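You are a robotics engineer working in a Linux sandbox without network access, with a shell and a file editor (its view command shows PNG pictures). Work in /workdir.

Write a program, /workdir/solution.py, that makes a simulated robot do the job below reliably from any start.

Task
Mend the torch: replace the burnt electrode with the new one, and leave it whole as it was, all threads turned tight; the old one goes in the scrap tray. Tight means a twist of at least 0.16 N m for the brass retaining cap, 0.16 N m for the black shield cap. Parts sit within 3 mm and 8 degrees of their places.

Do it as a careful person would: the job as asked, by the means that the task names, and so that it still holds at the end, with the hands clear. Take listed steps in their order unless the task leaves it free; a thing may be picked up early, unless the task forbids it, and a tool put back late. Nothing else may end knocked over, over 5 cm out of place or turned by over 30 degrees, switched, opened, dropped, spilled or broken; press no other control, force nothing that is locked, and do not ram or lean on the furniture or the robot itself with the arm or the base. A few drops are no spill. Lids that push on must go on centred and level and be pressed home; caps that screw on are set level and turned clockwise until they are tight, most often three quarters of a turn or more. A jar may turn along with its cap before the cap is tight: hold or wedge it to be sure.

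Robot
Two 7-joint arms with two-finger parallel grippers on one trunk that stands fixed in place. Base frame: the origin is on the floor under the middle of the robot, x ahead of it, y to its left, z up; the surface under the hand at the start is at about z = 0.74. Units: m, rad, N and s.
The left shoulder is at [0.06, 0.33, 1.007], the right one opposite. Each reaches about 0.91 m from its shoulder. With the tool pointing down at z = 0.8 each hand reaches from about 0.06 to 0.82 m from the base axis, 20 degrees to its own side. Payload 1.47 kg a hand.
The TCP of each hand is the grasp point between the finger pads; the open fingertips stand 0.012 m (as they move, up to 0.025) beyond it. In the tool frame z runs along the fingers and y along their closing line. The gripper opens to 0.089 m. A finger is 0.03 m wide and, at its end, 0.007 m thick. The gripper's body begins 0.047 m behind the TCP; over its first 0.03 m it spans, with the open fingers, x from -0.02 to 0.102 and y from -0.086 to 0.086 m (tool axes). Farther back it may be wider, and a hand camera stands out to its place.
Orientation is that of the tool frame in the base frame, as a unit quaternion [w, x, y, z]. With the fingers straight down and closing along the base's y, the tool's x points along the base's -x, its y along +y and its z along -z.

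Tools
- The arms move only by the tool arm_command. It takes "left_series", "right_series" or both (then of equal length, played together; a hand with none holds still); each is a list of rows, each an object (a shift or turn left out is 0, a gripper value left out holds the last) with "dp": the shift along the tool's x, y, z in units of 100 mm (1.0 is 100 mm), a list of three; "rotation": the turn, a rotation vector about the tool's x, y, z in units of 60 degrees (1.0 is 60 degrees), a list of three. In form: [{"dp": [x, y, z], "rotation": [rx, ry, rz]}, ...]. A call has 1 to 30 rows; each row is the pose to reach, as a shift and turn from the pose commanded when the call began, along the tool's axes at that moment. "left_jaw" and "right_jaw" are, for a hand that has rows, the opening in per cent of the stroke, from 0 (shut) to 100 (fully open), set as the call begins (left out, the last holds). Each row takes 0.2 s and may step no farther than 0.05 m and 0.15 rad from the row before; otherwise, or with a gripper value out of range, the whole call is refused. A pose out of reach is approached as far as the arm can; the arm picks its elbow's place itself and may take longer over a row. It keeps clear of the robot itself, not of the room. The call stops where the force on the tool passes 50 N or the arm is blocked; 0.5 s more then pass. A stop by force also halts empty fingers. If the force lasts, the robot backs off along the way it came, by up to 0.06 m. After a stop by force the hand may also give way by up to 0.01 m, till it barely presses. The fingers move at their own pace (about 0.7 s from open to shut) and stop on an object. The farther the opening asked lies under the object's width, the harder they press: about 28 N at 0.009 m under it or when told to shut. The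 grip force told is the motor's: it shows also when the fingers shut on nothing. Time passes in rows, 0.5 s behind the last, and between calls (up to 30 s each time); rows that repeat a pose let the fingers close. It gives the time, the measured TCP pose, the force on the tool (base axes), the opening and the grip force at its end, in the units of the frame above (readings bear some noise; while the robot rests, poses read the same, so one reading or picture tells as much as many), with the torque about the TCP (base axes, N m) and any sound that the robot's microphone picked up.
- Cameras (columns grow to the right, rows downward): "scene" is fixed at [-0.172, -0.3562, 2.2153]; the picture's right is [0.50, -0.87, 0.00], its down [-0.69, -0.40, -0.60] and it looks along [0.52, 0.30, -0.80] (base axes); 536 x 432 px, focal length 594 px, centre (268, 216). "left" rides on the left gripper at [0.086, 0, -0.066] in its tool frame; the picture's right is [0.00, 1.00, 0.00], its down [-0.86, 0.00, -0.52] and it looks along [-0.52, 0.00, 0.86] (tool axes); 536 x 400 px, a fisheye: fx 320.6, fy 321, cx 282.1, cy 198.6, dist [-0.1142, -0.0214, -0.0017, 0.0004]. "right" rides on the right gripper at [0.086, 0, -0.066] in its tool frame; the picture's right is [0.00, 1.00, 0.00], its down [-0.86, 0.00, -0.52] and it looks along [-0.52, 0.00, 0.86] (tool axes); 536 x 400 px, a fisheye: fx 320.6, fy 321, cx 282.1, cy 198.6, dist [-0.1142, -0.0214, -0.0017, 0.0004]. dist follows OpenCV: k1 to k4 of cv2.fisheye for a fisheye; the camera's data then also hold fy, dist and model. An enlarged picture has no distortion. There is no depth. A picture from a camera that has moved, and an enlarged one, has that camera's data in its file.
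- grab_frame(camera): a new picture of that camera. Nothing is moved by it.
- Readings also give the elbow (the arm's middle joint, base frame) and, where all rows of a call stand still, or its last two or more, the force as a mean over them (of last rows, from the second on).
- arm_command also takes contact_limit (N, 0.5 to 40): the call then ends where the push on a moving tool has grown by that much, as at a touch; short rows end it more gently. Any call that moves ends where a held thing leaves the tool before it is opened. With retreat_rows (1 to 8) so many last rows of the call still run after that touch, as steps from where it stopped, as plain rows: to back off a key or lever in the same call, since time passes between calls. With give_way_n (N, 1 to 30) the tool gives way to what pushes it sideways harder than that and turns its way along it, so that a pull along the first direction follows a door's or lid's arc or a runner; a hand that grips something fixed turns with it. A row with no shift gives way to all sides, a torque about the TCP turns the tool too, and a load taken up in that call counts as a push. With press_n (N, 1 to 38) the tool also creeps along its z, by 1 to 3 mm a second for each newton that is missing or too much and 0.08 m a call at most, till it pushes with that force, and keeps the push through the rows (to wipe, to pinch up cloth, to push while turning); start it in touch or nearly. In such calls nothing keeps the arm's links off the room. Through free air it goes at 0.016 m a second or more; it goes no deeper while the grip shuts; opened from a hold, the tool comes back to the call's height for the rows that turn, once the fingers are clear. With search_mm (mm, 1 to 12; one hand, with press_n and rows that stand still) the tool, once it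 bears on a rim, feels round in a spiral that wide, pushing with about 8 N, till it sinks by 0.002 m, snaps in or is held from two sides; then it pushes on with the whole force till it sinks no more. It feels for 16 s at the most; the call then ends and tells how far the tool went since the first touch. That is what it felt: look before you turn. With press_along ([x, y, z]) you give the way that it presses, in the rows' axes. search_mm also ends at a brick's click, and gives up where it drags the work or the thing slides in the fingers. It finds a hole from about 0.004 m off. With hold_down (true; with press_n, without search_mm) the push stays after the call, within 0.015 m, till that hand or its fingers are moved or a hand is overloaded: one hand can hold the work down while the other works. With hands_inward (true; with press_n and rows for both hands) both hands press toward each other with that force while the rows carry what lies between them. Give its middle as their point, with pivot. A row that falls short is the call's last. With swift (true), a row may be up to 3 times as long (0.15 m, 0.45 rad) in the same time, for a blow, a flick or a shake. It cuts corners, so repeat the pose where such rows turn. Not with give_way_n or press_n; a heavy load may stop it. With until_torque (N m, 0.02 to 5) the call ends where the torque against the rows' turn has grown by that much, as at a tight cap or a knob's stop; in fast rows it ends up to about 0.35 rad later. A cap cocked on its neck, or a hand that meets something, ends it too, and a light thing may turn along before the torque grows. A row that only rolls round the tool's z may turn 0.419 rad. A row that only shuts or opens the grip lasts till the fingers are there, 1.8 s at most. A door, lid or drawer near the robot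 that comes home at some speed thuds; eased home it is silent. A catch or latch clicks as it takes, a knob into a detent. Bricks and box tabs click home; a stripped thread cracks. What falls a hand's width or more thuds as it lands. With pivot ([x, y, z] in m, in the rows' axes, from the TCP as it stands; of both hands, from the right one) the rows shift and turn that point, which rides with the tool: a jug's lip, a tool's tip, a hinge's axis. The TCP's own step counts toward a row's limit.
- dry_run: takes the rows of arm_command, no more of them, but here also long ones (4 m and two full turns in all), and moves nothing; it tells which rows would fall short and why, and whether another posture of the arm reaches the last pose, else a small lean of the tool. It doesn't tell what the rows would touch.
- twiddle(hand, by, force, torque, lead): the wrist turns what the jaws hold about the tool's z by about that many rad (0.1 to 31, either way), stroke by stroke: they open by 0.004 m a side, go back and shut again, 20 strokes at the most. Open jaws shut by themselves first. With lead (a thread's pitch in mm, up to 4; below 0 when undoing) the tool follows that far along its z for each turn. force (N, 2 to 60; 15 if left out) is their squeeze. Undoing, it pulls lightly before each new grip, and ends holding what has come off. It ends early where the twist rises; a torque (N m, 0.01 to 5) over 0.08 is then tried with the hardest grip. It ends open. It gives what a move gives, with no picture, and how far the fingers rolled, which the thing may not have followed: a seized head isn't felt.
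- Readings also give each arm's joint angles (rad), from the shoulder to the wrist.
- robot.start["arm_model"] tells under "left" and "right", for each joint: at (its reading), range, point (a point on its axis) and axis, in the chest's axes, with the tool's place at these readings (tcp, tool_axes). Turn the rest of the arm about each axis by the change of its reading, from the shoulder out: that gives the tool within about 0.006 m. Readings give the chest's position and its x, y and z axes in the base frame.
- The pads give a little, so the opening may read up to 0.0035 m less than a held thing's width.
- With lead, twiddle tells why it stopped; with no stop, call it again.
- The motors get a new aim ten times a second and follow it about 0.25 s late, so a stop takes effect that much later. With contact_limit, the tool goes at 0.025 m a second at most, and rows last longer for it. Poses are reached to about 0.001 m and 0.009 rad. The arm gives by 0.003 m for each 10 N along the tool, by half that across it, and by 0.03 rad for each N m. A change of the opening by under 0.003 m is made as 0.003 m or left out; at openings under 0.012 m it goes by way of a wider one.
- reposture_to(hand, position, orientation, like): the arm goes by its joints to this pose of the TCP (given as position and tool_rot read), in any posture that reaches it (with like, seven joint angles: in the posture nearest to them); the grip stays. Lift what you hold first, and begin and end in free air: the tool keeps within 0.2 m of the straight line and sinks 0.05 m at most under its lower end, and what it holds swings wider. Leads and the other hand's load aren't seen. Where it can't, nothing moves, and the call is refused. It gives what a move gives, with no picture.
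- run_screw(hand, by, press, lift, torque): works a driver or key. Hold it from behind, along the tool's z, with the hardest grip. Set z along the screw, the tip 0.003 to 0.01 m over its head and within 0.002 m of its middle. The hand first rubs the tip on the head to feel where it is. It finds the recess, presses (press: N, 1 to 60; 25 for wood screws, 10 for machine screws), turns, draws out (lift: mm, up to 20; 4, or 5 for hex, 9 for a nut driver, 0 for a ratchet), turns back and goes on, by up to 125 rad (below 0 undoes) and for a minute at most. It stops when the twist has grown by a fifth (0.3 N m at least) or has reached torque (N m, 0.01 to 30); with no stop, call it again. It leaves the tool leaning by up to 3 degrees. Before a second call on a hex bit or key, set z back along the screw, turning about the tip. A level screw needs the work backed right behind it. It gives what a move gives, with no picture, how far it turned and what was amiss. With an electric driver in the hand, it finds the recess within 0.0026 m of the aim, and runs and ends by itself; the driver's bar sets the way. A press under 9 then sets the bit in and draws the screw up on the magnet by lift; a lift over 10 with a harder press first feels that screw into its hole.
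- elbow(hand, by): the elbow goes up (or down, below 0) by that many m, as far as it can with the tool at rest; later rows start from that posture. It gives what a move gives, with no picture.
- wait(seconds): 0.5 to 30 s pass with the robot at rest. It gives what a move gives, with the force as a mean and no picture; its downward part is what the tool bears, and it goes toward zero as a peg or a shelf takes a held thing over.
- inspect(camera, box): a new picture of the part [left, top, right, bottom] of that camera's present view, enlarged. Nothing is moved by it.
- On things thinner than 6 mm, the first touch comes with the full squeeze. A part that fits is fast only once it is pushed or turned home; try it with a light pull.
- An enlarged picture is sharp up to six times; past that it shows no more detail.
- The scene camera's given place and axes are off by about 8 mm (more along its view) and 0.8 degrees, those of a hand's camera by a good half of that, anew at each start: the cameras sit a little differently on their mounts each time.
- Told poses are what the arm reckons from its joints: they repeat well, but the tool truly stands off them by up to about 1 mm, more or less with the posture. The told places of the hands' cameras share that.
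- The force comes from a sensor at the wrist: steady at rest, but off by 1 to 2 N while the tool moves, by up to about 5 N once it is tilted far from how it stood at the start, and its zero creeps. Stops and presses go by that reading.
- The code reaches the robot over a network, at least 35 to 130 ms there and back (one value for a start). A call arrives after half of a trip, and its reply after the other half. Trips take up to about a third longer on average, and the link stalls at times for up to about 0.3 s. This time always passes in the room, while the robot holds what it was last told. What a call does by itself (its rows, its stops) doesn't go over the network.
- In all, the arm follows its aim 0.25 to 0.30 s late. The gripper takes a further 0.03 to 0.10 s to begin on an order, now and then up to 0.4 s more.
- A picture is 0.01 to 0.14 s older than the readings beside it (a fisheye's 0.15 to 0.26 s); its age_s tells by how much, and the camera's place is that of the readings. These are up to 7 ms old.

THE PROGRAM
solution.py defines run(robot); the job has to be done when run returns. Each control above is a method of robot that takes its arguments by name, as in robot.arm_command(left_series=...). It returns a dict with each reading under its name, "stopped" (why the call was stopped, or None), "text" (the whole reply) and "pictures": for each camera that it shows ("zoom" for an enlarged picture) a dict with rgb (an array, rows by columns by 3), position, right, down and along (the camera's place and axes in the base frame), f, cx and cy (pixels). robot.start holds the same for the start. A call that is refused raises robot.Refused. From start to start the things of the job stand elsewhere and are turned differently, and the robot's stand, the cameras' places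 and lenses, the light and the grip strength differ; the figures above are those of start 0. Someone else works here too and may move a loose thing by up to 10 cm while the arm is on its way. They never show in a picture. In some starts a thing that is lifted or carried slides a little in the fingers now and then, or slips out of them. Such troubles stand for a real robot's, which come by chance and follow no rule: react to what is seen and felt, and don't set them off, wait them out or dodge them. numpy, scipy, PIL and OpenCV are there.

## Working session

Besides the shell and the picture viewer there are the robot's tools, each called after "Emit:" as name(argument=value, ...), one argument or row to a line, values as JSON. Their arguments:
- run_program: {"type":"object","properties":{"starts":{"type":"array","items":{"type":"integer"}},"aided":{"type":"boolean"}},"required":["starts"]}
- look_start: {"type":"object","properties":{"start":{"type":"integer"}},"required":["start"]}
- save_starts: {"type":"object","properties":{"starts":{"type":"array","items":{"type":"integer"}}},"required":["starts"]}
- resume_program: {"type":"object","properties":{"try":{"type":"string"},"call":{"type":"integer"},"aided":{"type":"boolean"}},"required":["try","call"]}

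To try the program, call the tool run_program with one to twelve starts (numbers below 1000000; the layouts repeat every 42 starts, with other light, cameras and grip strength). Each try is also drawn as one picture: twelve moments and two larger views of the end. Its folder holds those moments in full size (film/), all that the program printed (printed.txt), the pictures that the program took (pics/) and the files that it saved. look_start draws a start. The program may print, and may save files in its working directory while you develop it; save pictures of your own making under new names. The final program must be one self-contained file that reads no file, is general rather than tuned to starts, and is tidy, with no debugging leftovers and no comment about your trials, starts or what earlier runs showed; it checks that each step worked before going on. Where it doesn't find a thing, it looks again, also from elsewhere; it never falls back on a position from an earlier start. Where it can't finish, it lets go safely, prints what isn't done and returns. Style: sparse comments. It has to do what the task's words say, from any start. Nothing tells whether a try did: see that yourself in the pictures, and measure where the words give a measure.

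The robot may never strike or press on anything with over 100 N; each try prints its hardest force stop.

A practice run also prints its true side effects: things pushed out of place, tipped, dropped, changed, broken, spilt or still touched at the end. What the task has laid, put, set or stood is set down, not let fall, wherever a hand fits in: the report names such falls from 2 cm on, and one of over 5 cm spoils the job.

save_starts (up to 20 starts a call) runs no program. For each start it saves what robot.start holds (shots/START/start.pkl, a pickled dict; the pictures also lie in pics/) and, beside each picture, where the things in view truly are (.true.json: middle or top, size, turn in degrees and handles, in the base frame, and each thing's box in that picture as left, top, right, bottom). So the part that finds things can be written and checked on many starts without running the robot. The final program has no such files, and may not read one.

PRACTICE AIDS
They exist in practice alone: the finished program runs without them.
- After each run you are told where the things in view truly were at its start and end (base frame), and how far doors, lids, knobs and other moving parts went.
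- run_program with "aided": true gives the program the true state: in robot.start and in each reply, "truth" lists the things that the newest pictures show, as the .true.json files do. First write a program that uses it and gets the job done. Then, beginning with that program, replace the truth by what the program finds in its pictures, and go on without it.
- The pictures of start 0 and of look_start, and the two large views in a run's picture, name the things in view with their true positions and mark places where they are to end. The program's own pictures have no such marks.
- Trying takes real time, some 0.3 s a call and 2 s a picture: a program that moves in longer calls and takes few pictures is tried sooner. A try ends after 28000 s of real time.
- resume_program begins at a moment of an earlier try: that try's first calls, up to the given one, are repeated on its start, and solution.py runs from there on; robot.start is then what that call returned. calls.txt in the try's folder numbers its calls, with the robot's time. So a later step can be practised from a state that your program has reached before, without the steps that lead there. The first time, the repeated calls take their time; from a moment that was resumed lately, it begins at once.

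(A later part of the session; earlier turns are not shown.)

```bash
cd /workdir && sed -n '331,$p' src/d_job.py; cat src/dev.py; cat build.py; cat inj_drop.py; cat ed.py
```

```text
            if not arm.touch(tcp, 6) and not arm.go(tcp) and self.close_on(part):
                if part.threaded:
                    self.unscrew(part, tcp)
                return True
        eyes.find(part, eyes.table.torch)
        return False

    def unscrew(self, part, tcp):
        arm, rise = self.arm, 0.00125
        for _ in range(10):
            if not arm.touch(tcp + UP * 0.005, 5):
                return
            arm.go(tcp)
            arm.roll(300, rise)
            tcp = tcp + UP * rise
            arm.let_go(part.opening)
            arm.roll(-300)
            arm.go(tcp, 20, 0)
            arm.jaw(0)
            arm.load = part
        arm.let_go(part.opening)
        raise Trouble(f"the {part.name} does not come off")

    def foot_now(self):
        return self.arm.p + self.arm.R @ self.held_foot

    def reached(self, part, foot, slack):
        """Whether the held part is down at foot. If it seems not, it may have slid in the fingers."""
        arm = self.arm
        if self.foot_now()[2] > foot[2] + slack:
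            sure, seen, _ = self.eyes.match_height(part, self.foot_now(), arm.R @ self.held_axis, (-0.02, 0.003))
            if sure > 0.25:
                self.held_foot = arm.R.T @ (at_height(self.foot_now(), seen[2]) - arm.p)
        SAY("gap", part.name, self.foot_now()[2] - foot[2], arm.force)  # DEV
        return self.foot_now()[2] < foot[2] + slack

    def lower(self, part, foot, slack):
        """Let the held part down until it bears. Returns whether it got to foot."""
        tcp = foot - self.arm.aim_R @ self.held_foot
        return any(self.arm.touch(tcp - UP * 0.015, limit) and self.reached(part, foot, slack) for limit in (4, 7))

    def resting(self, part, floor, yaw, lean):
        """The hand's pose that rests the held part's middle over a point of the floor."""
        R = attitude(yaw, lean)
        axis = R @ self.held_axis
        return floor + at_height(-axis * part.height / 2, part.extent(axis, -UP)) - R @ self.held_foot, yaw, lean

    def set_down(self, part, tcp, axis):
        """Set the held part down where the hand stands over, and see how it came to rest."""
        arm = self.arm
        foot = tcp + arm.aim_R @ self.held_foot
        arm.go(tcp + UP * 0.03, step=0.03)
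        if not self.lower(part, foot, 0.006):
            return False
        floor = foot[2] - part.extent(arm.aim_R @ self.held_axis, -UP)
        part.foot, part.axis = at_height(foot, floor + part.extent(axis, -UP)), axis
        arm.let_go(part.opening)
        arm.go(at_height(arm.aim_p, floor + part.height + 0.045), step=0.03)
        if not self.eyes.sight(part):
            self.eyes.find(part, part.foot)
        return True

    def park(self, part):
        """Put the held part on a clear spot: upright if the hand can lean that far, else on its side."""
        eyes, table = self.eyes, self.eyes.table
        pitch = np.degrees(np.arctan2(self.held_axis[0], -self.held_axis[2]))
        side = 90 + part.droop
        leans = [np.clip((pitch - rest + 180) % 360 - 180, *LEAN_LIMITS) for rest in (0, side, -side)]
        misses = [abs((pitch - rest - lean + 180) % 360 - 180) for rest, lean in zip((0, side, -side), leans)]
        steady = misses[0] < 0.55 * np.degrees(np.arctan2(part.radius, part.height / 2))
        rest = 0 if steady else 1 + np.argmin(misses[1:])
        lean = leans[rest]
        yaw = 90 if abs(lean) < 15 else 180
        axis = attitude(yaw, (0, -side, side)[rest]) @ -UP
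        for _ in range(4):
            space = cv2.distanceTransform(np.uint8(table.heights(eyes.others(part)) == 0), cv2.DIST_L2, 5) * CELL
            good = (space > part.radius + 0.035) & (table.cells[..., 1] < self.arm.wall - 0.2)
            if part is not eyes.new and not eyes.new.in_torch:
                good &= apart(table.cells, eyes.new.foot) > 0.09
            spots = table.cells[::3, ::3][good[::3, ::3]]
            spots = spots[np.argsort(apart(spots, table.torch + [-0.11, 0.02, 0]))[:120]]
            poses = [self.resting(part, spot, yaw, lean) for spot in spots]
            best = self.choose(poses, part)
            self.hover(poses[best])
            if lean > 15 or table.bare(eyes.look(), spots[best], part.radius + 0.012):
                if self.set_down(part, poses[best][0], axis):
                    return True
            table.blocked |= apart(table.cells, spots[best]) < 0.02
        raise Trouble(f"no clear spot was found for the {part.name}")

    def scrap(self, part):
        eyes, table = self.eyes, self.eyes.table
        for _ in range(6):
            tray, stances = table.tray, self.stances(table.tray)
            poses = [self.resting(part, tray + UP * TRAY_FLOOR, *stance) for stance in stances]
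            pose = poses[self.choose(poses, part)]
            self.hover(pose)
            if not table.see_tray(eyes.look()):
                eyes.find_tray(tray)
                self.hover(pose)
            if apart(table.tray, tray) < 0.007 and self.set_down(part, pose[0], UP):
                self.arm.rise()
                if not table.see_tray(eyes.look()):
                    eyes.find_tray(tray)
                SAY("tray", table.tray, part.foot)  # DEV
                return apart(part.middle(), table.tray) < 0.035
        raise Trouble("the scrap tray could not be reached")

    def fit_on(self, part):
        arm, eyes = self.arm, self.eyes
        seat, slack = eyes.seat(part), 0.011 if part.threaded else 0.003
        if self.held_axis[2] < -0.999:
            self.hover((seat - attitude(90) @ self.held_foot, 90, 0))
            if self.lower(part, seat, slack) or self.feel_in(part, seat, slack):
                height = self.foot_now()[2]
                arm.let_go(part.opening)
                if part.threaded and not self.screw(part, at_height(seat, height)):
                    part.in_torch = True
                    return False
                return self.seated(part)
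        self.park(part)
        return False

    def feel_in(self, part, seat, slack):
        self.arm.send([(np.zeros(3), np.zeros(3))] * 2, press_n=8, search_mm=5)
        return self.reached(part, seat, slack)

    def seated(self, part):
        """Look from above whether the part is home in the torch."""
        eyes = self.eyes
        for yaw in (90, 180):
            if eyes.over_torch(part, yaw) and part.foot[2] < eyes.seat(part)[2] + 0.002:
                return True
        if not part.in_torch:
            eyes.find(part, eyes.table.torch)
        return False

    def screw(self, part, foot):
        """Run the cap down its thread and, once it is seen to be home, tighten it."""
        arm, seat = self.arm, self.eyes.seat(part)
        tcp = foot + UP * part.grip
        for _ in range(9):
            arm.roll(320 - arm.angles()[0])
            arm.go(tcp, 320, 0)
            arm.jaw(0)
            stop = arm.roll(-300, step=15, press_n=4, until_torque=0.12)
            arm.jaw(part.opening)
            tcp = at_height(seat, max(arm.p[2], seat[2] + part.grip))
            if stop:
                break
        arm.roll(150 - arm.angles()[0])
        arm.go(seat + UP * part.grip, 150, 0)
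        if not self.eyes.on_torch(part) or part.foot[2] > seat[2] + 0.002:
            return False
        idle = arm.torque[2]
        arm.jaw(0)
        for _ in range(40):
            arm.roll(-2)
            if arm.torque[2] - idle > TIGHT:
                break
        twist = arm.torque[2] - idle
        arm.jaw(part.opening)
        print(f"The {part.name} is turned to {twist:.2f} N m.")
        return twist > TIGHT

    def give_up(self, trouble):
        print(f"Stopped: {trouble}. Not done: {', '.join(f'{verb} the {part.name}' for verb, part, _ in self.steps)}.")
        arm = self.arm
        for way_out in (lambda: arm.load and self.park(arm.load), self.put_down_here, arm.rise):
            try:
                way_out()
            except (Trouble, self.robot.Refused) as error:
                print(f"While letting go: {error}.")

    def put_down_here(self):
        if self.arm.load:
            self.arm.touch(at_height(self.arm.aim_p, TABLE), 4)
        self.arm.let_go(max(self.arm.width + 0.015, 0.03))


def run(robot):
    job = Job(robot)
    WATCH(job)  # DEV
    try:
        job.mend()
        print("The torch is mended.")
    except (Trouble, robot.Refused) as trouble:
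        job.give_up(trouble)
    except Exception:  # DEV
        import traceback; traceback.print_exc(file=sys.stdout)  # DEV
    SAVE()  # DEV
import pickle,sys
import numpy as np
np.set_printoptions(precision=4, suppress=True, linewidth=200)
REC=dict(log=[],pics=[],say=[])
def LOG(s,r,kw):
    text=[l for l in r['text'].split('\n') if not l.startswith(('left','right','chest','t:','stopped'))]
    REC['log'].append(dict(t=r['t'],p=s.p,R=s.R,w=s.width,F=s.force,T=s.torque,stop=r['stopped'],held=s.load and s.load.name,q=s.q,elbow=r[s.side+'_elbow'],aim=s.aim_p,kw=kw,text=text))
    x=[t for t in text if 'heard' in t or 'leant' in t]
    if x: SAY('SOUND',x,s.p)
def PIC(arm,view,r):
    REC['pics'].append(dict(truth={x['name']:x for x in r.get('truth',[])},pic=view.picture,p=arm.p,R=arm.R,w=arm.width,mount=view.mount,n=len(REC['log'])))
def SAY(*a):
    line='[c%d p%d] '%(len(REC['log']),len(REC['pics'])-1)+' '.join('%.4g'%x if isinstance(x,float) else str(x) for x in a)
    REC['say'].append(line)
    if a[0] in('find','found','SOUND','bad width'): print(line)
def WATCH(job): REC['job']=job
def SAVE():
    job=REC.pop('job'); t=job.eyes.table
    if t is not None: REC['table']=dict(t.__dict__)
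    pickle.dump(REC,open('data.pkl','wb')); open('say.txt','w').write('\n'.join(REC['say'])+'\n')
    print('t',REC['log'][-1]['t'],'calls',len(REC['log']),'pics',len(REC['pics']),'reposes',sum('like' in l['kw'] for l in REC['log']))
import sys,re
mode=sys.argv[1]
src=''.join(open(f'/workdir/src/{n}.py').read() for n in('a_motion','b_vision','c_world','d_job'))
lines=[l for l in src.split('\n') if not re.match(r'from \w+ import \*  # DEV',l)]
if mode=='final':
    out='\n'.join(l for l in lines if not l.endswith('# DEV'))
else:
    out=open('/workdir/src/dev.py').read()+'\n'.join(lines)+''.join(open(f).read() for f in sys.argv[2:])
open('/workdir/solution.py','w').write(out); compile(out,'solution.py','exec'); print(len(out.split('\n')),'lines')

# fault injection: drop every part once on its way back
_fit=Job.fit_on; _seen=set(); _rng=np.random.default_rng(5)
def _fit_on(self,part):
    if part.name not in _seen and self.held_axis[2]<-.999:
        _seen.add(part.name); a=self.arm; T=self.eyes.table.torch
        rng=np.random.default_rng(int(abs(self.eyes.mount[0])*1e7)+len(_seen))
        a.rise(); p=a.aim_p.copy()
        if part is self.eyes.new: p=T+[-.16,-.06,0]
        lean=rng.uniform(25,50); yaw=rng.uniform(150,210)
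        a.travel(at_height(p,TRAVEL),yaw,lean); a.go(at_height(p,TABLE+rng.uniform(.085,.11)))
        a.let_go(.08); a.rise(); a.jaw(0); raise Dropped('injected')
    return _fit(self,part)
_fit_on.__name__='fit_on'; Job.fit_on=_fit_on
class Ed:
    def __init__(s,n): s.f=f'/workdir/src/{n}.py'; s.s=open(s.f).read()
    def __call__(s,a,b):
        assert s.s.count(a)==1,(s.s.count(a),a); s.s=s.s.replace(a,b); open(s.f,'w').write(s.s)
```

```bash
cd /workdir && python build.py dev && ls runs | tail -5 && nproc
```

```text
1103 lines
024_start135
024_start147
024_start158
025_start127
025_start158
2
```

Emit:
run_program(
  starts=[200,175,174,198,206,178,192,190,189,171,176,177],
)

```text
start 200: the program ran to its end; ended at 549 s after 322 calls; force stops 0; side effects: none; picture: runs/026_start200/film.png
truly, at the start (base frame, m): new electrode middle [0.904, 0.157, 0.758], turned 51.0 degrees; torch shield middle [0.7, 0.26, 0.85], turned -90.0 degrees; black shield cap middle [0.7, 0.26, 0.82], turned -90.0 degrees; plasma scrap top [0.637, 0.139, 0.744], turned -94.0 degrees; blue wire guide middle [0.655, -0.074, 0.755], turned -90.0 degrees; drive roll middle [0.66, 0.012, 0.747], turned -90.0 degrees; white wire guide middle [0.715, -0.07, 0.755], turned -90.0 degrees
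truly, at the end (base frame, m): new electrode middle [0.7, 0.26, 0.832], turned 60.0 degrees; copper nozzle middle [0.7, 0.26, 0.837], turned -90.0 degrees; torch shield middle [0.7, 0.26, 0.85], turned -90.0 degrees; brass retaining cap middle [0.7, 0.26, 0.819], turned 108.0 degrees; black shield cap middle [0.7, 0.26, 0.82], turned 106.0 degrees; burnt electrode middle [0.633, 0.14, 0.762], turned -90.0 degrees; plasma scrap top [0.637, 0.139, 0.744], turned -94.0 degrees; scrap tray middle [0.637, 0.139, 0.752], turned -94.0 degrees; drive roll middle [0.66, 0.012, 0.747], turned -90.0 degrees; drive roll middle [0.74, 0.012, 0.747], turned -90.0 degrees; blue wire guide middle [0.655, -0.074, 0.755], turned -90.0 degrees; white wire guide middle [0.715, -0.07, 0.755], turned -90.0 degrees; pressure arm middle [0.668, -0.482, 0.752], turned -90.0 degrees; brass wire guide middle [0.775, -0.073, 0.755], turned -90.0 degrees; black roll knob middle [0.835, 0.01, 0.749], turned -90.0 degrees
[c14 p12] find new electrode [0.9021 0.1523 0.74  ]
[c15 p14] found new electrode [0.903  0.1541 0.74  ] [0. 0. 1.]
The brass retaining cap is turned to 0.30 N m.
The black shield cap is turned to 0.29 N m.
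The torch is mended.
t 548.9 calls 265 pics 57 reposes 4

start 175: the program ran to its end; ended at 541 s after 328 calls; force stops 0; side effects: none; picture: runs/026_start175/film.png
truly, at the start (base frame, m): new electrode middle [0.841, 0.157, 0.758], turned -135.0 degrees; torch shield middle [0.7, 0.26, 0.85], turned -90.0 degrees; black shield cap middle [0.7, 0.26, 0.82], turned -90.0 degrees; plasma scrap top [0.597, 0.119, 0.744], turned -81.0 degrees; blue wire guide middle [0.655, -0.074, 0.755], turned -90.0 degrees
truly, at the end (base frame, m): new electrode middle [0.7, 0.26, 0.832], turned -124.0 degrees; copper nozzle middle [0.7, 0.26, 0.837], turned -75.0 degrees; torch shield middle [0.7, 0.26, 0.85], turned -90.0 degrees; brass retaining cap middle [0.7, 0.26, 0.819], turned 106.0 degrees; black shield cap middle [0.7, 0.26, 0.82], turned 110.0 degrees; burnt electrode middle [0.596, 0.116, 0.762], turned -90.0 degrees; plasma scrap top [0.597, 0.119, 0.744], turned -81.0 degrees; scrap tray middle [0.597, 0.119, 0.752], turned -81.0 degrees; drive roll middle [0.66, 0.012, 0.747], turned -90.0 degrees; drive roll middle [0.74, 0.012, 0.747], turned -90.0 degrees; blue wire guide middle [0.655, -0.074, 0.755], turned -90.0 degrees; white wire guide middle [0.715, -0.07, 0.755], turned -90.0 degrees; brass wire guide middle [0.775, -0.072, 0.755], turned -90.0 degrees; black roll knob middle [0.835, 0.01, 0.749], turned -90.0 degrees
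[c15 p12] find new electrode [0.8396 0.1563 0.74  ]
[c16 p14] found new electrode [0.8404 0.1569 0.74  ] [0. 0. 1.]
[c160 p40] find nozzle [0.6121 0.3526 0.74  ]
[c162 p42] found nozzle [0.661  0.3657 0.74  ] [0. 0. 1.]
The brass retaining cap is turned to 0.31 N m.
The black shield cap is turned to 0.27 N m.
The torch is mended.
t 541.4 calls 267 pics 61 reposes 4

start 174: the program ran to its end; ended at 583 s after 347 calls; force stops 0; side effects: none; picture: runs/026_start174/film.png
truly, at the start (base frame, m): new electrode middle [0.791, 0.014, 0.758], turned 175.0 degrees; torch shield middle [0.65, 0.16, 0.85], turned -90.0 degrees; black shield cap middle [0.65, 0.16, 0.82], turned -90.0 degrees; plasma scrap top [0.591, 0.027, 0.744], turned -122.0 degrees; scrap tray middle [0.591, 0.027, 0.752], turned -122.0 degrees; drive roll middle [0.61, -0.088, 0.747], turned -90.0 degrees; blue wire guide middle [0.605, -0.174, 0.755], turned -90.0 degrees
truly, at the end (base frame, m): new electrode middle [0.65, 0.16, 0.832], turned -165.0 degrees; copper nozzle middle [0.65, 0.16, 0.837], turned -82.0 degrees; torch shield middle [0.65, 0.159, 0.85], turned -89.0 degrees; brass retaining cap middle [0.65, 0.16, 0.819], turned 110.0 degrees; black shield cap middle [0.65, 0.16, 0.82], turned 51.0 degrees; burnt electrode middle [0.59, 0.032, 0.762], turned -30.0 degrees; plasma scrap top [0.591, 0.027, 0.744], turned -122.0 degrees; scrap tray middle [0.591, 0.027, 0.752], turned -122.0 degrees; drive roll middle [0.61, -0.088, 0.747], turned -90.0 degrees; drive roll middle [0.69, -0.088, 0.747], turned -90.0 degrees; blue wire guide middle [0.605, -0.174, 0.755], turned -90.0 degrees; black roll knob middle [0.785, -0.09, 0.749], turned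 -90.0 degrees; white wire guide middle [0.665, -0.17, 0.755], turned -90.0 degrees; pressure arm middle [0.618, -0.582, 0.752], turned -90.0 degrees
[c14 p12] find new electrode [0.7943 0.0112 0.74  ]
[c15 p14] found new electrode [0.7917 0.0137 0.74  ] [0. 0. 1.]
Looking for it again: the black shield cap slipped out of the fingers.
[c51 p15] find black shield cap [0.6506 0.1586 0.9039]
The brass retaining cap is turned to 0.29 N m.
The black shield cap is turned to 0.28 N m.
The torch is mended.
t 583.3 calls 287 pics 59 reposes 7

start 198: the program ran to its end; ended at 524 s after 324 calls; force stops 0; side effects: none; picture: runs/026_start198/film.png
truly, at the start (base frame, m): new electrode middle [0.79, 0.043, 0.758], turned 126.0 degrees; torch shield middle [0.7, 0.26, 0.85], turned -90.0 degrees; black shield cap middle [0.7, 0.26, 0.82], turned -90.0 degrees; plasma scrap top [0.655, 0.106, 0.744], turned -98.0 degrees; blue wire guide middle [0.655, -0.074, 0.755], turned -90.0 degrees; drive roll middle [0.66, 0.012, 0.747], turned -90.0 degrees; scrap tray middle [0.655, 0.106, 0.752], turned -98.0 degrees; white wire guide middle [0.715, -0.07, 0.755], turned -90.0 degrees; drive roll middle [0.74, 0.012, 0.747], turned -90.0 degrees; brass wire guide middle [0.775, -0.072, 0.755], turned -90.0 degrees
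truly, at the end (base frame, m): new electrode middle [0.7, 0.26, 0.832], turned -174.0 degrees; copper nozzle middle [0.7, 0.26, 0.837], turned -90.0 degrees; torch shield middle [0.7, 0.26, 0.85], turned -90.0 degrees; brass retaining cap middle [0.7, 0.26, 0.819], turned 106.0 degrees; black shield cap middle [0.7, 0.26, 0.82], turned 107.0 degrees; burnt electrode middle [0.652, 0.108, 0.762], turned -90.0 degrees; plasma scrap top [0.655, 0.106, 0.744], turned -98.0 degrees; scrap tray middle [0.655, 0.106, 0.752], turned -98.0 degrees; drive roll middle [0.66, 0.012, 0.747], turned -90.0 degrees; drive roll middle [0.74, 0.012, 0.747], turned -90.0 degrees; blue wire guide middle [0.655, -0.074, 0.755], turned -90.0 degrees; pressure arm middle [0.668, -0.482, 0.752], turned -90.0 degrees; white wire guide middle [0.715, -0.07, 0.755], turned -90.0 degrees; brass wire guide middle [0.775, -0.072, 0.755], turned -90.0 degrees; black roll knob middle [0.835, 0.01, 0.749], turned -90.0 degrees; pressure arm middle [0.763, -0.482, 0.752], turned -90.0 degrees
[c14 p12] find new electrode [0.7898 0.0423 0.74  ]
[c15 p14] found new electrode [0.7891 0.0431 0.74  ] [0. 0. 1.]
The brass retaining cap is turned to 0.30 N m.
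The black shield cap is turned to 0.27 N m.
The torch is mended.
t 523.9 calls 267 pics 57 reposes 5

start 206: the program ran to its end; ended at 526 s after 322 calls; force stops 0; side effects: none; picture: runs/026_start206/film.png
truly, at the start (base frame, m): new electrode middle [0.815, 0.128, 0.758], turned 153.0 degrees; torch shield middle [0.7, 0.16, 0.85], turned -90.0 degrees; black shield cap middle [0.7, 0.16, 0.82], turned -90.0 degrees; plasma scrap top [0.658, 0.021, 0.744], turned 7.0 degrees; blue wire guide middle [0.655, -0.174, 0.755], turned -90.0 degrees; drive roll middle [0.66, -0.088, 0.747], turned -90.0 degrees
truly, at the end (base frame, m): new electrode middle [0.7, 0.16, 0.832], turned 164.0 degrees; copper nozzle middle [0.7, 0.16, 0.837], turned -89.0 degrees; torch shield middle [0.7, 0.16, 0.85], turned -89.0 degrees; brass retaining cap middle [0.7, 0.16, 0.819], turned 108.0 degrees; black shield cap middle [0.7, 0.16, 0.82], turned 107.0 degrees; burnt electrode middle [0.656, 0.024, 0.762], turned -90.0 degrees; plasma scrap top [0.658, 0.021, 0.744], turned 7.0 degrees; scrap tray middle [0.658, 0.021, 0.752], turned 7.0 degrees; drive roll middle [0.66, -0.088, 0.747], turned -90.0 degrees; drive roll middle [0.74, -0.088, 0.747], turned -90.0 degrees; blue wire guide middle [0.655, -0.174, 0.755], turned -90.0 degrees
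[c14 p12] find new electrode [0.8136 0.1259 0.74  ]
[c15 p14] found new electrode [0.8151 0.128  0.74  ] [0. 0. 1.]
The brass retaining cap is turned to 0.28 N m.
The black shield cap is turned to 0.29 N m.
The torch is mended.
t 526.4 calls 265 pics 57 reposes 3

start 178: the program ran to its end; ended at 543 s after 322 calls; force stops 0; side effects: none; picture: runs/026_start178/film.png
truly, at the start (base frame, m): new electrode middle [0.739, -0.005, 0.758], turned -32.0 degrees; torch shield middle [0.55, 0.16, 0.85], turned -90.0 degrees; black shield cap middle [0.55, 0.16, 0.82], turned -90.0 degrees; plasma scrap top [0.523, 0.008, 0.744], turned -173.0 degrees; blue wire guide middle [0.505, -0.174, 0.755], turned -90.0 degrees; drive roll middle [0.51, -0.088, 0.747], turned -90.0 degrees; white wire guide middle [0.565, -0.17, 0.755], turned -90.0 degrees; scrap tray middle [0.523, 0.008, 0.752], turned -173.0 degrees; drive roll middle [0.59, -0.088, 0.747], turned -90.0 degrees; brass wire guide middle [0.625, -0.173, 0.755], turned -90.0 degrees
truly, at the end (base frame, m): new electrode middle [0.55, 0.16, 0.832], turned -2.0 degrees; copper nozzle middle [0.55, 0.16, 0.837], turned -90.0 degrees; torch shield middle [0.55, 0.16, 0.85], turned -91.0 degrees; brass retaining cap middle [0.55, 0.16, 0.819], turned 109.0 degrees; black shield cap middle [0.55, 0.16, 0.82], turned 105.0 degrees; burnt electrode middle [0.525, 0.012, 0.762], turned -90.0 degrees; plasma scrap top [0.523, 0.008, 0.744], turned -173.0 degrees; scrap tray middle [0.523, 0.008, 0.752], turned -173.0 degrees; pressure arm middle [0.518, -0.582, 0.752], turned -90.0 degrees; drive roll middle [0.59, -0.088, 0.747], turned -90.0 degrees; leaflet middle [0.867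, 0.245, 0.873], turned -86.0 degrees; drive roll middle [0.51, -0.088, 0.747], turned -90.0 degrees; black roll knob middle [0.685, -0.09, 0.749], turned -90.0 degrees; pressure arm middle [0.613, -0.582, 0.752], turned -90.0 degrees; white wire guide middle [0.565, -0.17, 0.755], turned -90.0 degrees; blue wire guide middle [0.505, -0.174, 0.755], turned -90.0 degrees
[c13 p12] find new electrode [ 0.7353 -0.0015  0.74  ]
[c14 p14] found new electrode [ 0.738  -0.0034  0.74  ] [0. 0. 1.]
The brass retaining cap is turned to 0.29 N m.
The black shield cap is turned to 0.29 N m.
The torch is mended.
t 543.4 calls 265 pics 57 reposes 3

start 192: the program ran to its end; ended at 560 s after 322 calls; force stops 0; side effects: none; picture: runs/026_start192/film.png
truly, at the start (base frame, m): new electrode middle [0.801, 0.174, 0.758], turned 4.0 degrees; torch shield middle [0.7, 0.21, 0.85], turned -90.0 degrees; black shield cap middle [0.7, 0.21, 0.82], turned -90.0 degrees; plasma scrap top [0.657, 0.067, 0.744], turned 74.0 degrees; blue wire guide middle [0.655, -0.124, 0.755], turned -90.0 degrees; drive roll middle [0.66, -0.038, 0.747], turned -90.0 degrees; white wire guide middle [0.715, -0.12, 0.755], turned -90.0 degrees; scrap tray middle [0.657, 0.067, 0.752], turned 74.0 degrees; drive roll middle [0.74, -0.038, 0.747], turned -90.0 degrees; brass wire guide middle [0.775, -0.122, 0.755], turned -90.0 degrees
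truly, at the end (base frame, m): new electrode middle [0.7, 0.21, 0.832], turned 13.0 degrees; copper nozzle middle [0.7, 0.21, 0.837], turned -90.0 degrees; torch shield middle [0.7, 0.21, 0.85], turned -90.0 degrees; brass retaining cap middle [0.7, 0.21, 0.819], turned 106.0 degrees; black shield cap middle [0.7, 0.21, 0.82], turned 108.0 degrees; burnt electrode middle [0.656, 0.07, 0.762], turned -30.0 degrees; plasma scrap top [0.657, 0.067, 0.744], turned 74.0 degrees; scrap tray middle [0.657, 0.067, 0.752], turned 74.0 degrees; drive roll middle [0.66, -0.038, 0.747], turned -90.0 degrees; pressure arm middle [0.668, -0.532, 0.752], turned -90.0 degrees; drive roll middle [0.74, -0.038, 0.747], turned -90.0 degrees; blue wire guide middle [0.655, -0.124, 0.755], turned -90.0 degrees; white wire guide middle [0.715, -0.12, 0.755], turned -90.0 degrees; black roll knob middle [0.835, -0.04, 0.749], turned -90.0 degrees
[c14 p12] find new electrode [0.7999 0.1739 0.74  ]
[c15 p14] found new electrode [0.8001 0.1742 0.74  ] [0. 0. 1.]
The brass retaining cap is turned to 0.29 N m.
The black shield cap is turned to 0.27 N m.
The torch is mended.
t 559.7 calls 265 pics 57 reposes 3

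start 190: the program ran to its end; ended at 573 s after 340 calls; force stops 0; side effects: none; picture: runs/026_start190/film.png
truly, at the start (base frame, m): new electrode middle [0.804, 0.213, 0.758], turned -144.0 degrees; torch shield middle [0.65, 0.26, 0.85], turned -90.0 degrees; black shield cap middle [0.65, 0.26, 0.82], turned -90.0 degrees; plasma scrap top [0.627, 0.115, 0.744], turned 50.0 degrees; blue wire guide middle [0.605, -0.074, 0.755], turned -90.0 degrees; drive roll middle [0.61, 0.012, 0.747], turned -90.0 degrees
truly, at the end (base frame, m): copper nozzle middle [0.65, 0.26, 0.837], turned -89.0 degrees; torch shield middle [0.65, 0.26, 0.85], turned -70.0 degrees; brass retaining cap middle [0.65, 0.26, 0.819], turned 105.0 degrees; black shield cap middle [0.65, 0.26, 0.82], turned 111.0 degrees; burnt electrode middle [0.625, 0.112, 0.762], turned -45.0 degrees; plasma scrap top [0.627, 0.115, 0.744], turned 50.0 degrees; scrap tray middle [0.627, 0.115, 0.752], turned 50.0 degrees; drive roll middle [0.61, 0.012, 0.747], turned -90.0 degrees; drive roll middle [0.69, 0.012, 0.747], turned -90.0 degrees; blue wire guide middle [0.605, -0.074, 0.755], turned -90.0 degrees; white wire guide middle [0.665, -0.07, 0.755], turned -90.0 degrees; black roll knob middle [0.785, 0.01, 0.749], turned -90.0 degrees; brass wire guide middle [0.725, -0.072, 0.755], turned -90.0 degrees; black roll knob middle [0.785, -0.06, 0.749], turned -90.0 degrees; pressure arm middle [0.618, -0.482, 0.752], turned -90.0 degrees
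[c14 p12] find new electrode [0.8062 0.2126 0.74  ]
[c15 p14] found new electrode [0.8036 0.2134 0.74  ] [0. 0. 1.]
Looking for it again: the nozzle slipped out of the fingers.
[c113 p24] find nozzle [0.6504 0.261  0.9196]
The brass retaining cap is turned to 0.30 N m.
[c217 p51] find shield [0.4906 0.3401 0.74  ]
[c219 p53] found shield [0.5467 0.3545 0.74  ] [0. 0. 1.]
The black shield cap is turned to 0.28 N m.
The torch is mended.
t 572.9 calls 276 pics 63 reposes 4

start 189: the program ran to its end; ended at 557 s after 328 calls; force stops 0; side effects: none; picture: runs/026_start189/film.png
truly, at the start (base frame, m): new electrode middle [0.711, -0.044, 0.758], turned -111.0 degrees; torch shield middle [0.55, 0.16, 0.85], turned -90.0 degrees; black shield cap middle [0.55, 0.16, 0.82], turned -90.0 degrees; plasma scrap top [0.545, 0.003, 0.744], turned -106.0 degrees; drive roll middle [0.51, -0.088, 0.747], turned -90.0 degrees; blue wire guide middle [0.505, -0.174, 0.755], turned -90.0 degrees; scrap tray middle [0.545, 0.003, 0.752], turned -106.0 degrees; white wire guide middle [0.565, -0.17, 0.755], turned -90.0 degrees
truly, at the end (base frame, m): new electrode middle [0.55, 0.16, 0.832], turned -111.0 degrees; copper nozzle middle [0.55, 0.16, 0.837], turned -90.0 degrees; torch shield middle [0.55, 0.16, 0.85], turned -90.0 degrees; brass retaining cap middle [0.55, 0.16, 0.819], turned 108.0 degrees; black shield cap middle [0.55, 0.16, 0.82], turned 93.0 degrees; burnt electrode middle [0.545, 0.008, 0.762], turned -30.0 degrees; plasma scrap top [0.545, 0.003, 0.744], turned -106.0 degrees; scrap tray middle [0.545, 0.003, 0.752], turned -106.0 degrees; leaflet middle [0.864, 0.203, 0.873], turned -82.0 degrees; drive roll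 middle [0.59, -0.088, 0.747], turned -90.0 degrees; drive roll middle [0.51, -0.088, 0.747], turned -90.0 degrees; black roll knob middle [0.685, -0.09, 0.749], turned -90.0 degrees; pressure arm middle [0.518, -0.582, 0.752], turned -90.0 degrees; white wire guide middle [0.565, -0.17, 0.755], turned -90.0 degrees; blue wire guide middle [0.505, -0.174, 0.755], turned -90.0 degrees; brass wire guide middle [0.625, -0.172, 0.755], turned -90.0 degrees
[c15 p12] find new electrode [ 0.7098 -0.044   0.74  ]
[c16 p14] found new electrode [ 0.7112 -0.0441  0.74  ] [0. 0. 1.]
The brass retaining cap is turned to 0.31 N m.
The black shield cap is turned to 0.29 N m.
The torch is mended.
t 556.5 calls 271 pics 57 reposes 8

start 171: the program ran to its end; ended at 560 s after 310 calls; force stops 0; side effects: none; picture: runs/026_start171/film.png
truly, at the start (base frame, m): new electrode middle [0.791, 0.168, 0.758], turned -123.0 degrees; torch shield middle [0.65, 0.21, 0.85], turned -90.0 degrees; black shield cap middle [0.65, 0.21, 0.82], turned -90.0 degrees; plasma scrap top [0.596, 0.06, 0.744], turned -84.0 degrees; blue wire guide middle [0.605, -0.124, 0.755], turned -90.0 degrees; drive roll middle [0.61, -0.038, 0.747], turned -90.0 degrees; scrap tray middle [0.596, 0.06, 0.752], turned -84.0 degrees; white wire guide middle [0.665, -0.12, 0.755], turned -90.0 degrees
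truly, at the end (base frame, m): copper nozzle middle [0.651, 0.21, 0.837], turned -90.0 degrees; torch shield middle [0.596, 0.309, 0.754], turned -83.0 degrees; brass retaining cap middle [0.65, 0.21, 0.819], turned 106.0 degrees; black shield cap middle [0.538, 0.229, 0.767], turned 101.0 degrees; burnt electrode middle [0.595, 0.062, 0.762], turned -90.0 degrees; plasma scrap top [0.596, 0.06, 0.744], turned -84.0 degrees; scrap tray middle [0.596, 0.06, 0.752], turned -84.0 degrees; drive roll middle [0.61, -0.038, 0.747], turned -90.0 degrees; drive roll middle [0.69, -0.038, 0.747], turned -90.0 degrees; white wire guide middle [0.665, -0.12, 0.755], turned -90.0 degrees; pressure arm middle [0.618, -0.532, 0.752], turned -90.0 degrees; black roll knob middle [0.785, -0.04, 0.749], turned -90.0 degrees; brass wire guide middle [0.725, -0.123, 0.755], turned -90.0 degrees
[c14 p12] find new electrode [0.792  0.1672 0.74  ]
[c15 p14] found new electrode [0.7912 0.1677 0.74  ] [0. 0. 1.]
[c139 p33] SOUND ['heard: thud'] [0.5745 0.3134 0.9205]
Looking for it again: the new electrode slipped out of the fingers.
[c139 p33] find new electrode [0.5745 0.3134 0.9205]
[c140 p37] found new electrode [0.6112 0.2838 0.746 ] [-0.962   0.2724  0.0209]
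The brass retaining cap is turned to 0.30 N m.
Looking for it again: the shield slipped out of the fingers.
[c231 p57] find shield [0.5135 0.3004 0.8776]
[c234 p70] found shield [ 0.9299 -0.1415  0.7585] [ 0.4251  0.8552 -0.2966]
Stopped: there is no room for the hand with the shield. Not done: fit the shield, fit the black shield cap.
t 559.7 calls 237 pics 71 reposes 6

start 176: the program ran to its end; ended at 551 s after 322 calls; force stops 0; side effects: none; picture: runs/026_start176/film.png
truly, at the start (base frame, m): new electrode middle [0.694, -0.059, 0.758], turned -88.0 degrees; torch shield middle [0.6, 0.21, 0.85], turned -90.0 degrees; black shield cap middle [0.6, 0.21, 0.82], turned -90.0 degrees; plasma scrap top [0.714, 0.224, 0.744], turned -88.0 degrees; scrap tray middle [0.714, 0.224, 0.752], turned -88.0 degrees; blue wire guide middle [0.555, -0.124, 0.755], turned -90.0 degrees; drive roll middle [0.56, -0.038, 0.747], turned -90.0 degrees; white wire guide middle [0.615, -0.12, 0.755], turned -90.0 degrees
truly, at the end (base frame, m): copper nozzle middle [0.6, 0.21, 0.837], turned -88.0 degrees; torch shield middle [0.6, 0.21, 0.85], turned -90.0 degrees; brass retaining cap middle [0.6, 0.21, 0.819], turned 90.0 degrees; black shield cap middle [0.6, 0.21, 0.82], turned 94.0 degrees; burnt electrode middle [0.712, 0.226, 0.762], turned -98.0 degrees; plasma scrap top [0.714, 0.224, 0.744], turned -88.0 degrees; scrap tray middle [0.714, 0.224, 0.752], turned -88.0 degrees; drive roll middle [0.56, -0.038, 0.747], turned -90.0 degrees; drive roll middle [0.64, -0.038, 0.747], turned -90.0 degrees; black roll knob middle [0.735, -0.04, 0.749], turned -90.0 degrees; white wire guide middle [0.615, -0.12, 0.755], turned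 -90.0 degrees; leaflet middle [0.904, 0.2, 0.873], turned -85.0 degrees; brass wire guide middle [0.675, -0.122, 0.755], turned -90.0 degrees; pressure arm middle [0.568, -0.532, 0.752], turned -90.0 degrees; black roll knob middle [0.735, -0.11, 0.749], turned -90.0 degrees
[c14 p12] find new electrode [ 0.6961 -0.0587  0.74  ]
[c15 p14] found new electrode [ 0.6942 -0.0607  0.74  ] [0. 0. 1.]
The brass retaining cap is turned to 0.30 N m.
The black shield cap is turned to 0.27 N m.
The torch is mended.
t 550.9 calls 265 pics 57 reposes 3

start 177: the program ran to its end; ended at 555 s after 314 calls; force stops 0; side effects: none; picture: runs/026_start177/film.png
truly, at the start (base frame, m): new electrode middle [0.709, 0.139, 0.758], turned 120.0 degrees; torch shield middle [0.7, 0.21, 0.85], turned -90.0 degrees; black shield cap middle [0.7, 0.21, 0.82], turned -90.0 degrees; plasma scrap top [0.581, 0.171, 0.744], turned -85.0 degrees; blue wire guide middle [0.655, -0.124, 0.755], turned -90.0 degrees; drive roll middle [0.66, -0.038, 0.747], turned -90.0 degrees; scrap tray middle [0.581, 0.171, 0.752], turned -85.0 degrees
truly, at the end (base frame, m): copper nozzle middle [0.7, 0.209, 0.837], turned -90.0 degrees; torch shield middle [0.7, 0.21, 0.85], turned -89.0 degrees; brass retaining cap middle [0.7, 0.21, 0.819], turned -74.0 degrees; black shield cap middle [0.7, 0.21, 0.82], turned 91.0 degrees; burnt electrode middle [0.58, 0.174, 0.762], turned -90.0 degrees; plasma scrap top [0.581, 0.171, 0.744], turned -85.0 degrees; scrap tray middle [0.581, 0.171, 0.752], turned -85.0 degrees; drive roll middle [0.66, -0.038, 0.747], turned -90.0 degrees; drive roll middle [0.74, -0.038, 0.747], turned -90.0 degrees; blue wire guide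 middle [0.655, -0.124, 0.755], turned -90.0 degrees; white wire guide middle [0.715, -0.12, 0.755], turned -90.0 degrees; black roll knob middle [0.835, -0.04, 0.749], turned -90.0 degrees
[c14 p12] find new electrode [0.7089 0.1376 0.74  ]
[c15 p14] found new electrode [0.7096 0.1376 0.74  ] [0. 0. 1.]
[c158 p40] find brass retaining cap [0.6376 0.3254 0.74  ]
[c160 p42] found brass retaining cap [0.6824 0.2984 0.74  ] [0. 0. 1.]
The brass retaining cap is turned to 0.30 N m.
The black shield cap is turned to 0.27 N m.
The torch is mended.
t 554.9 calls 257 pics 57 reposes 4
```

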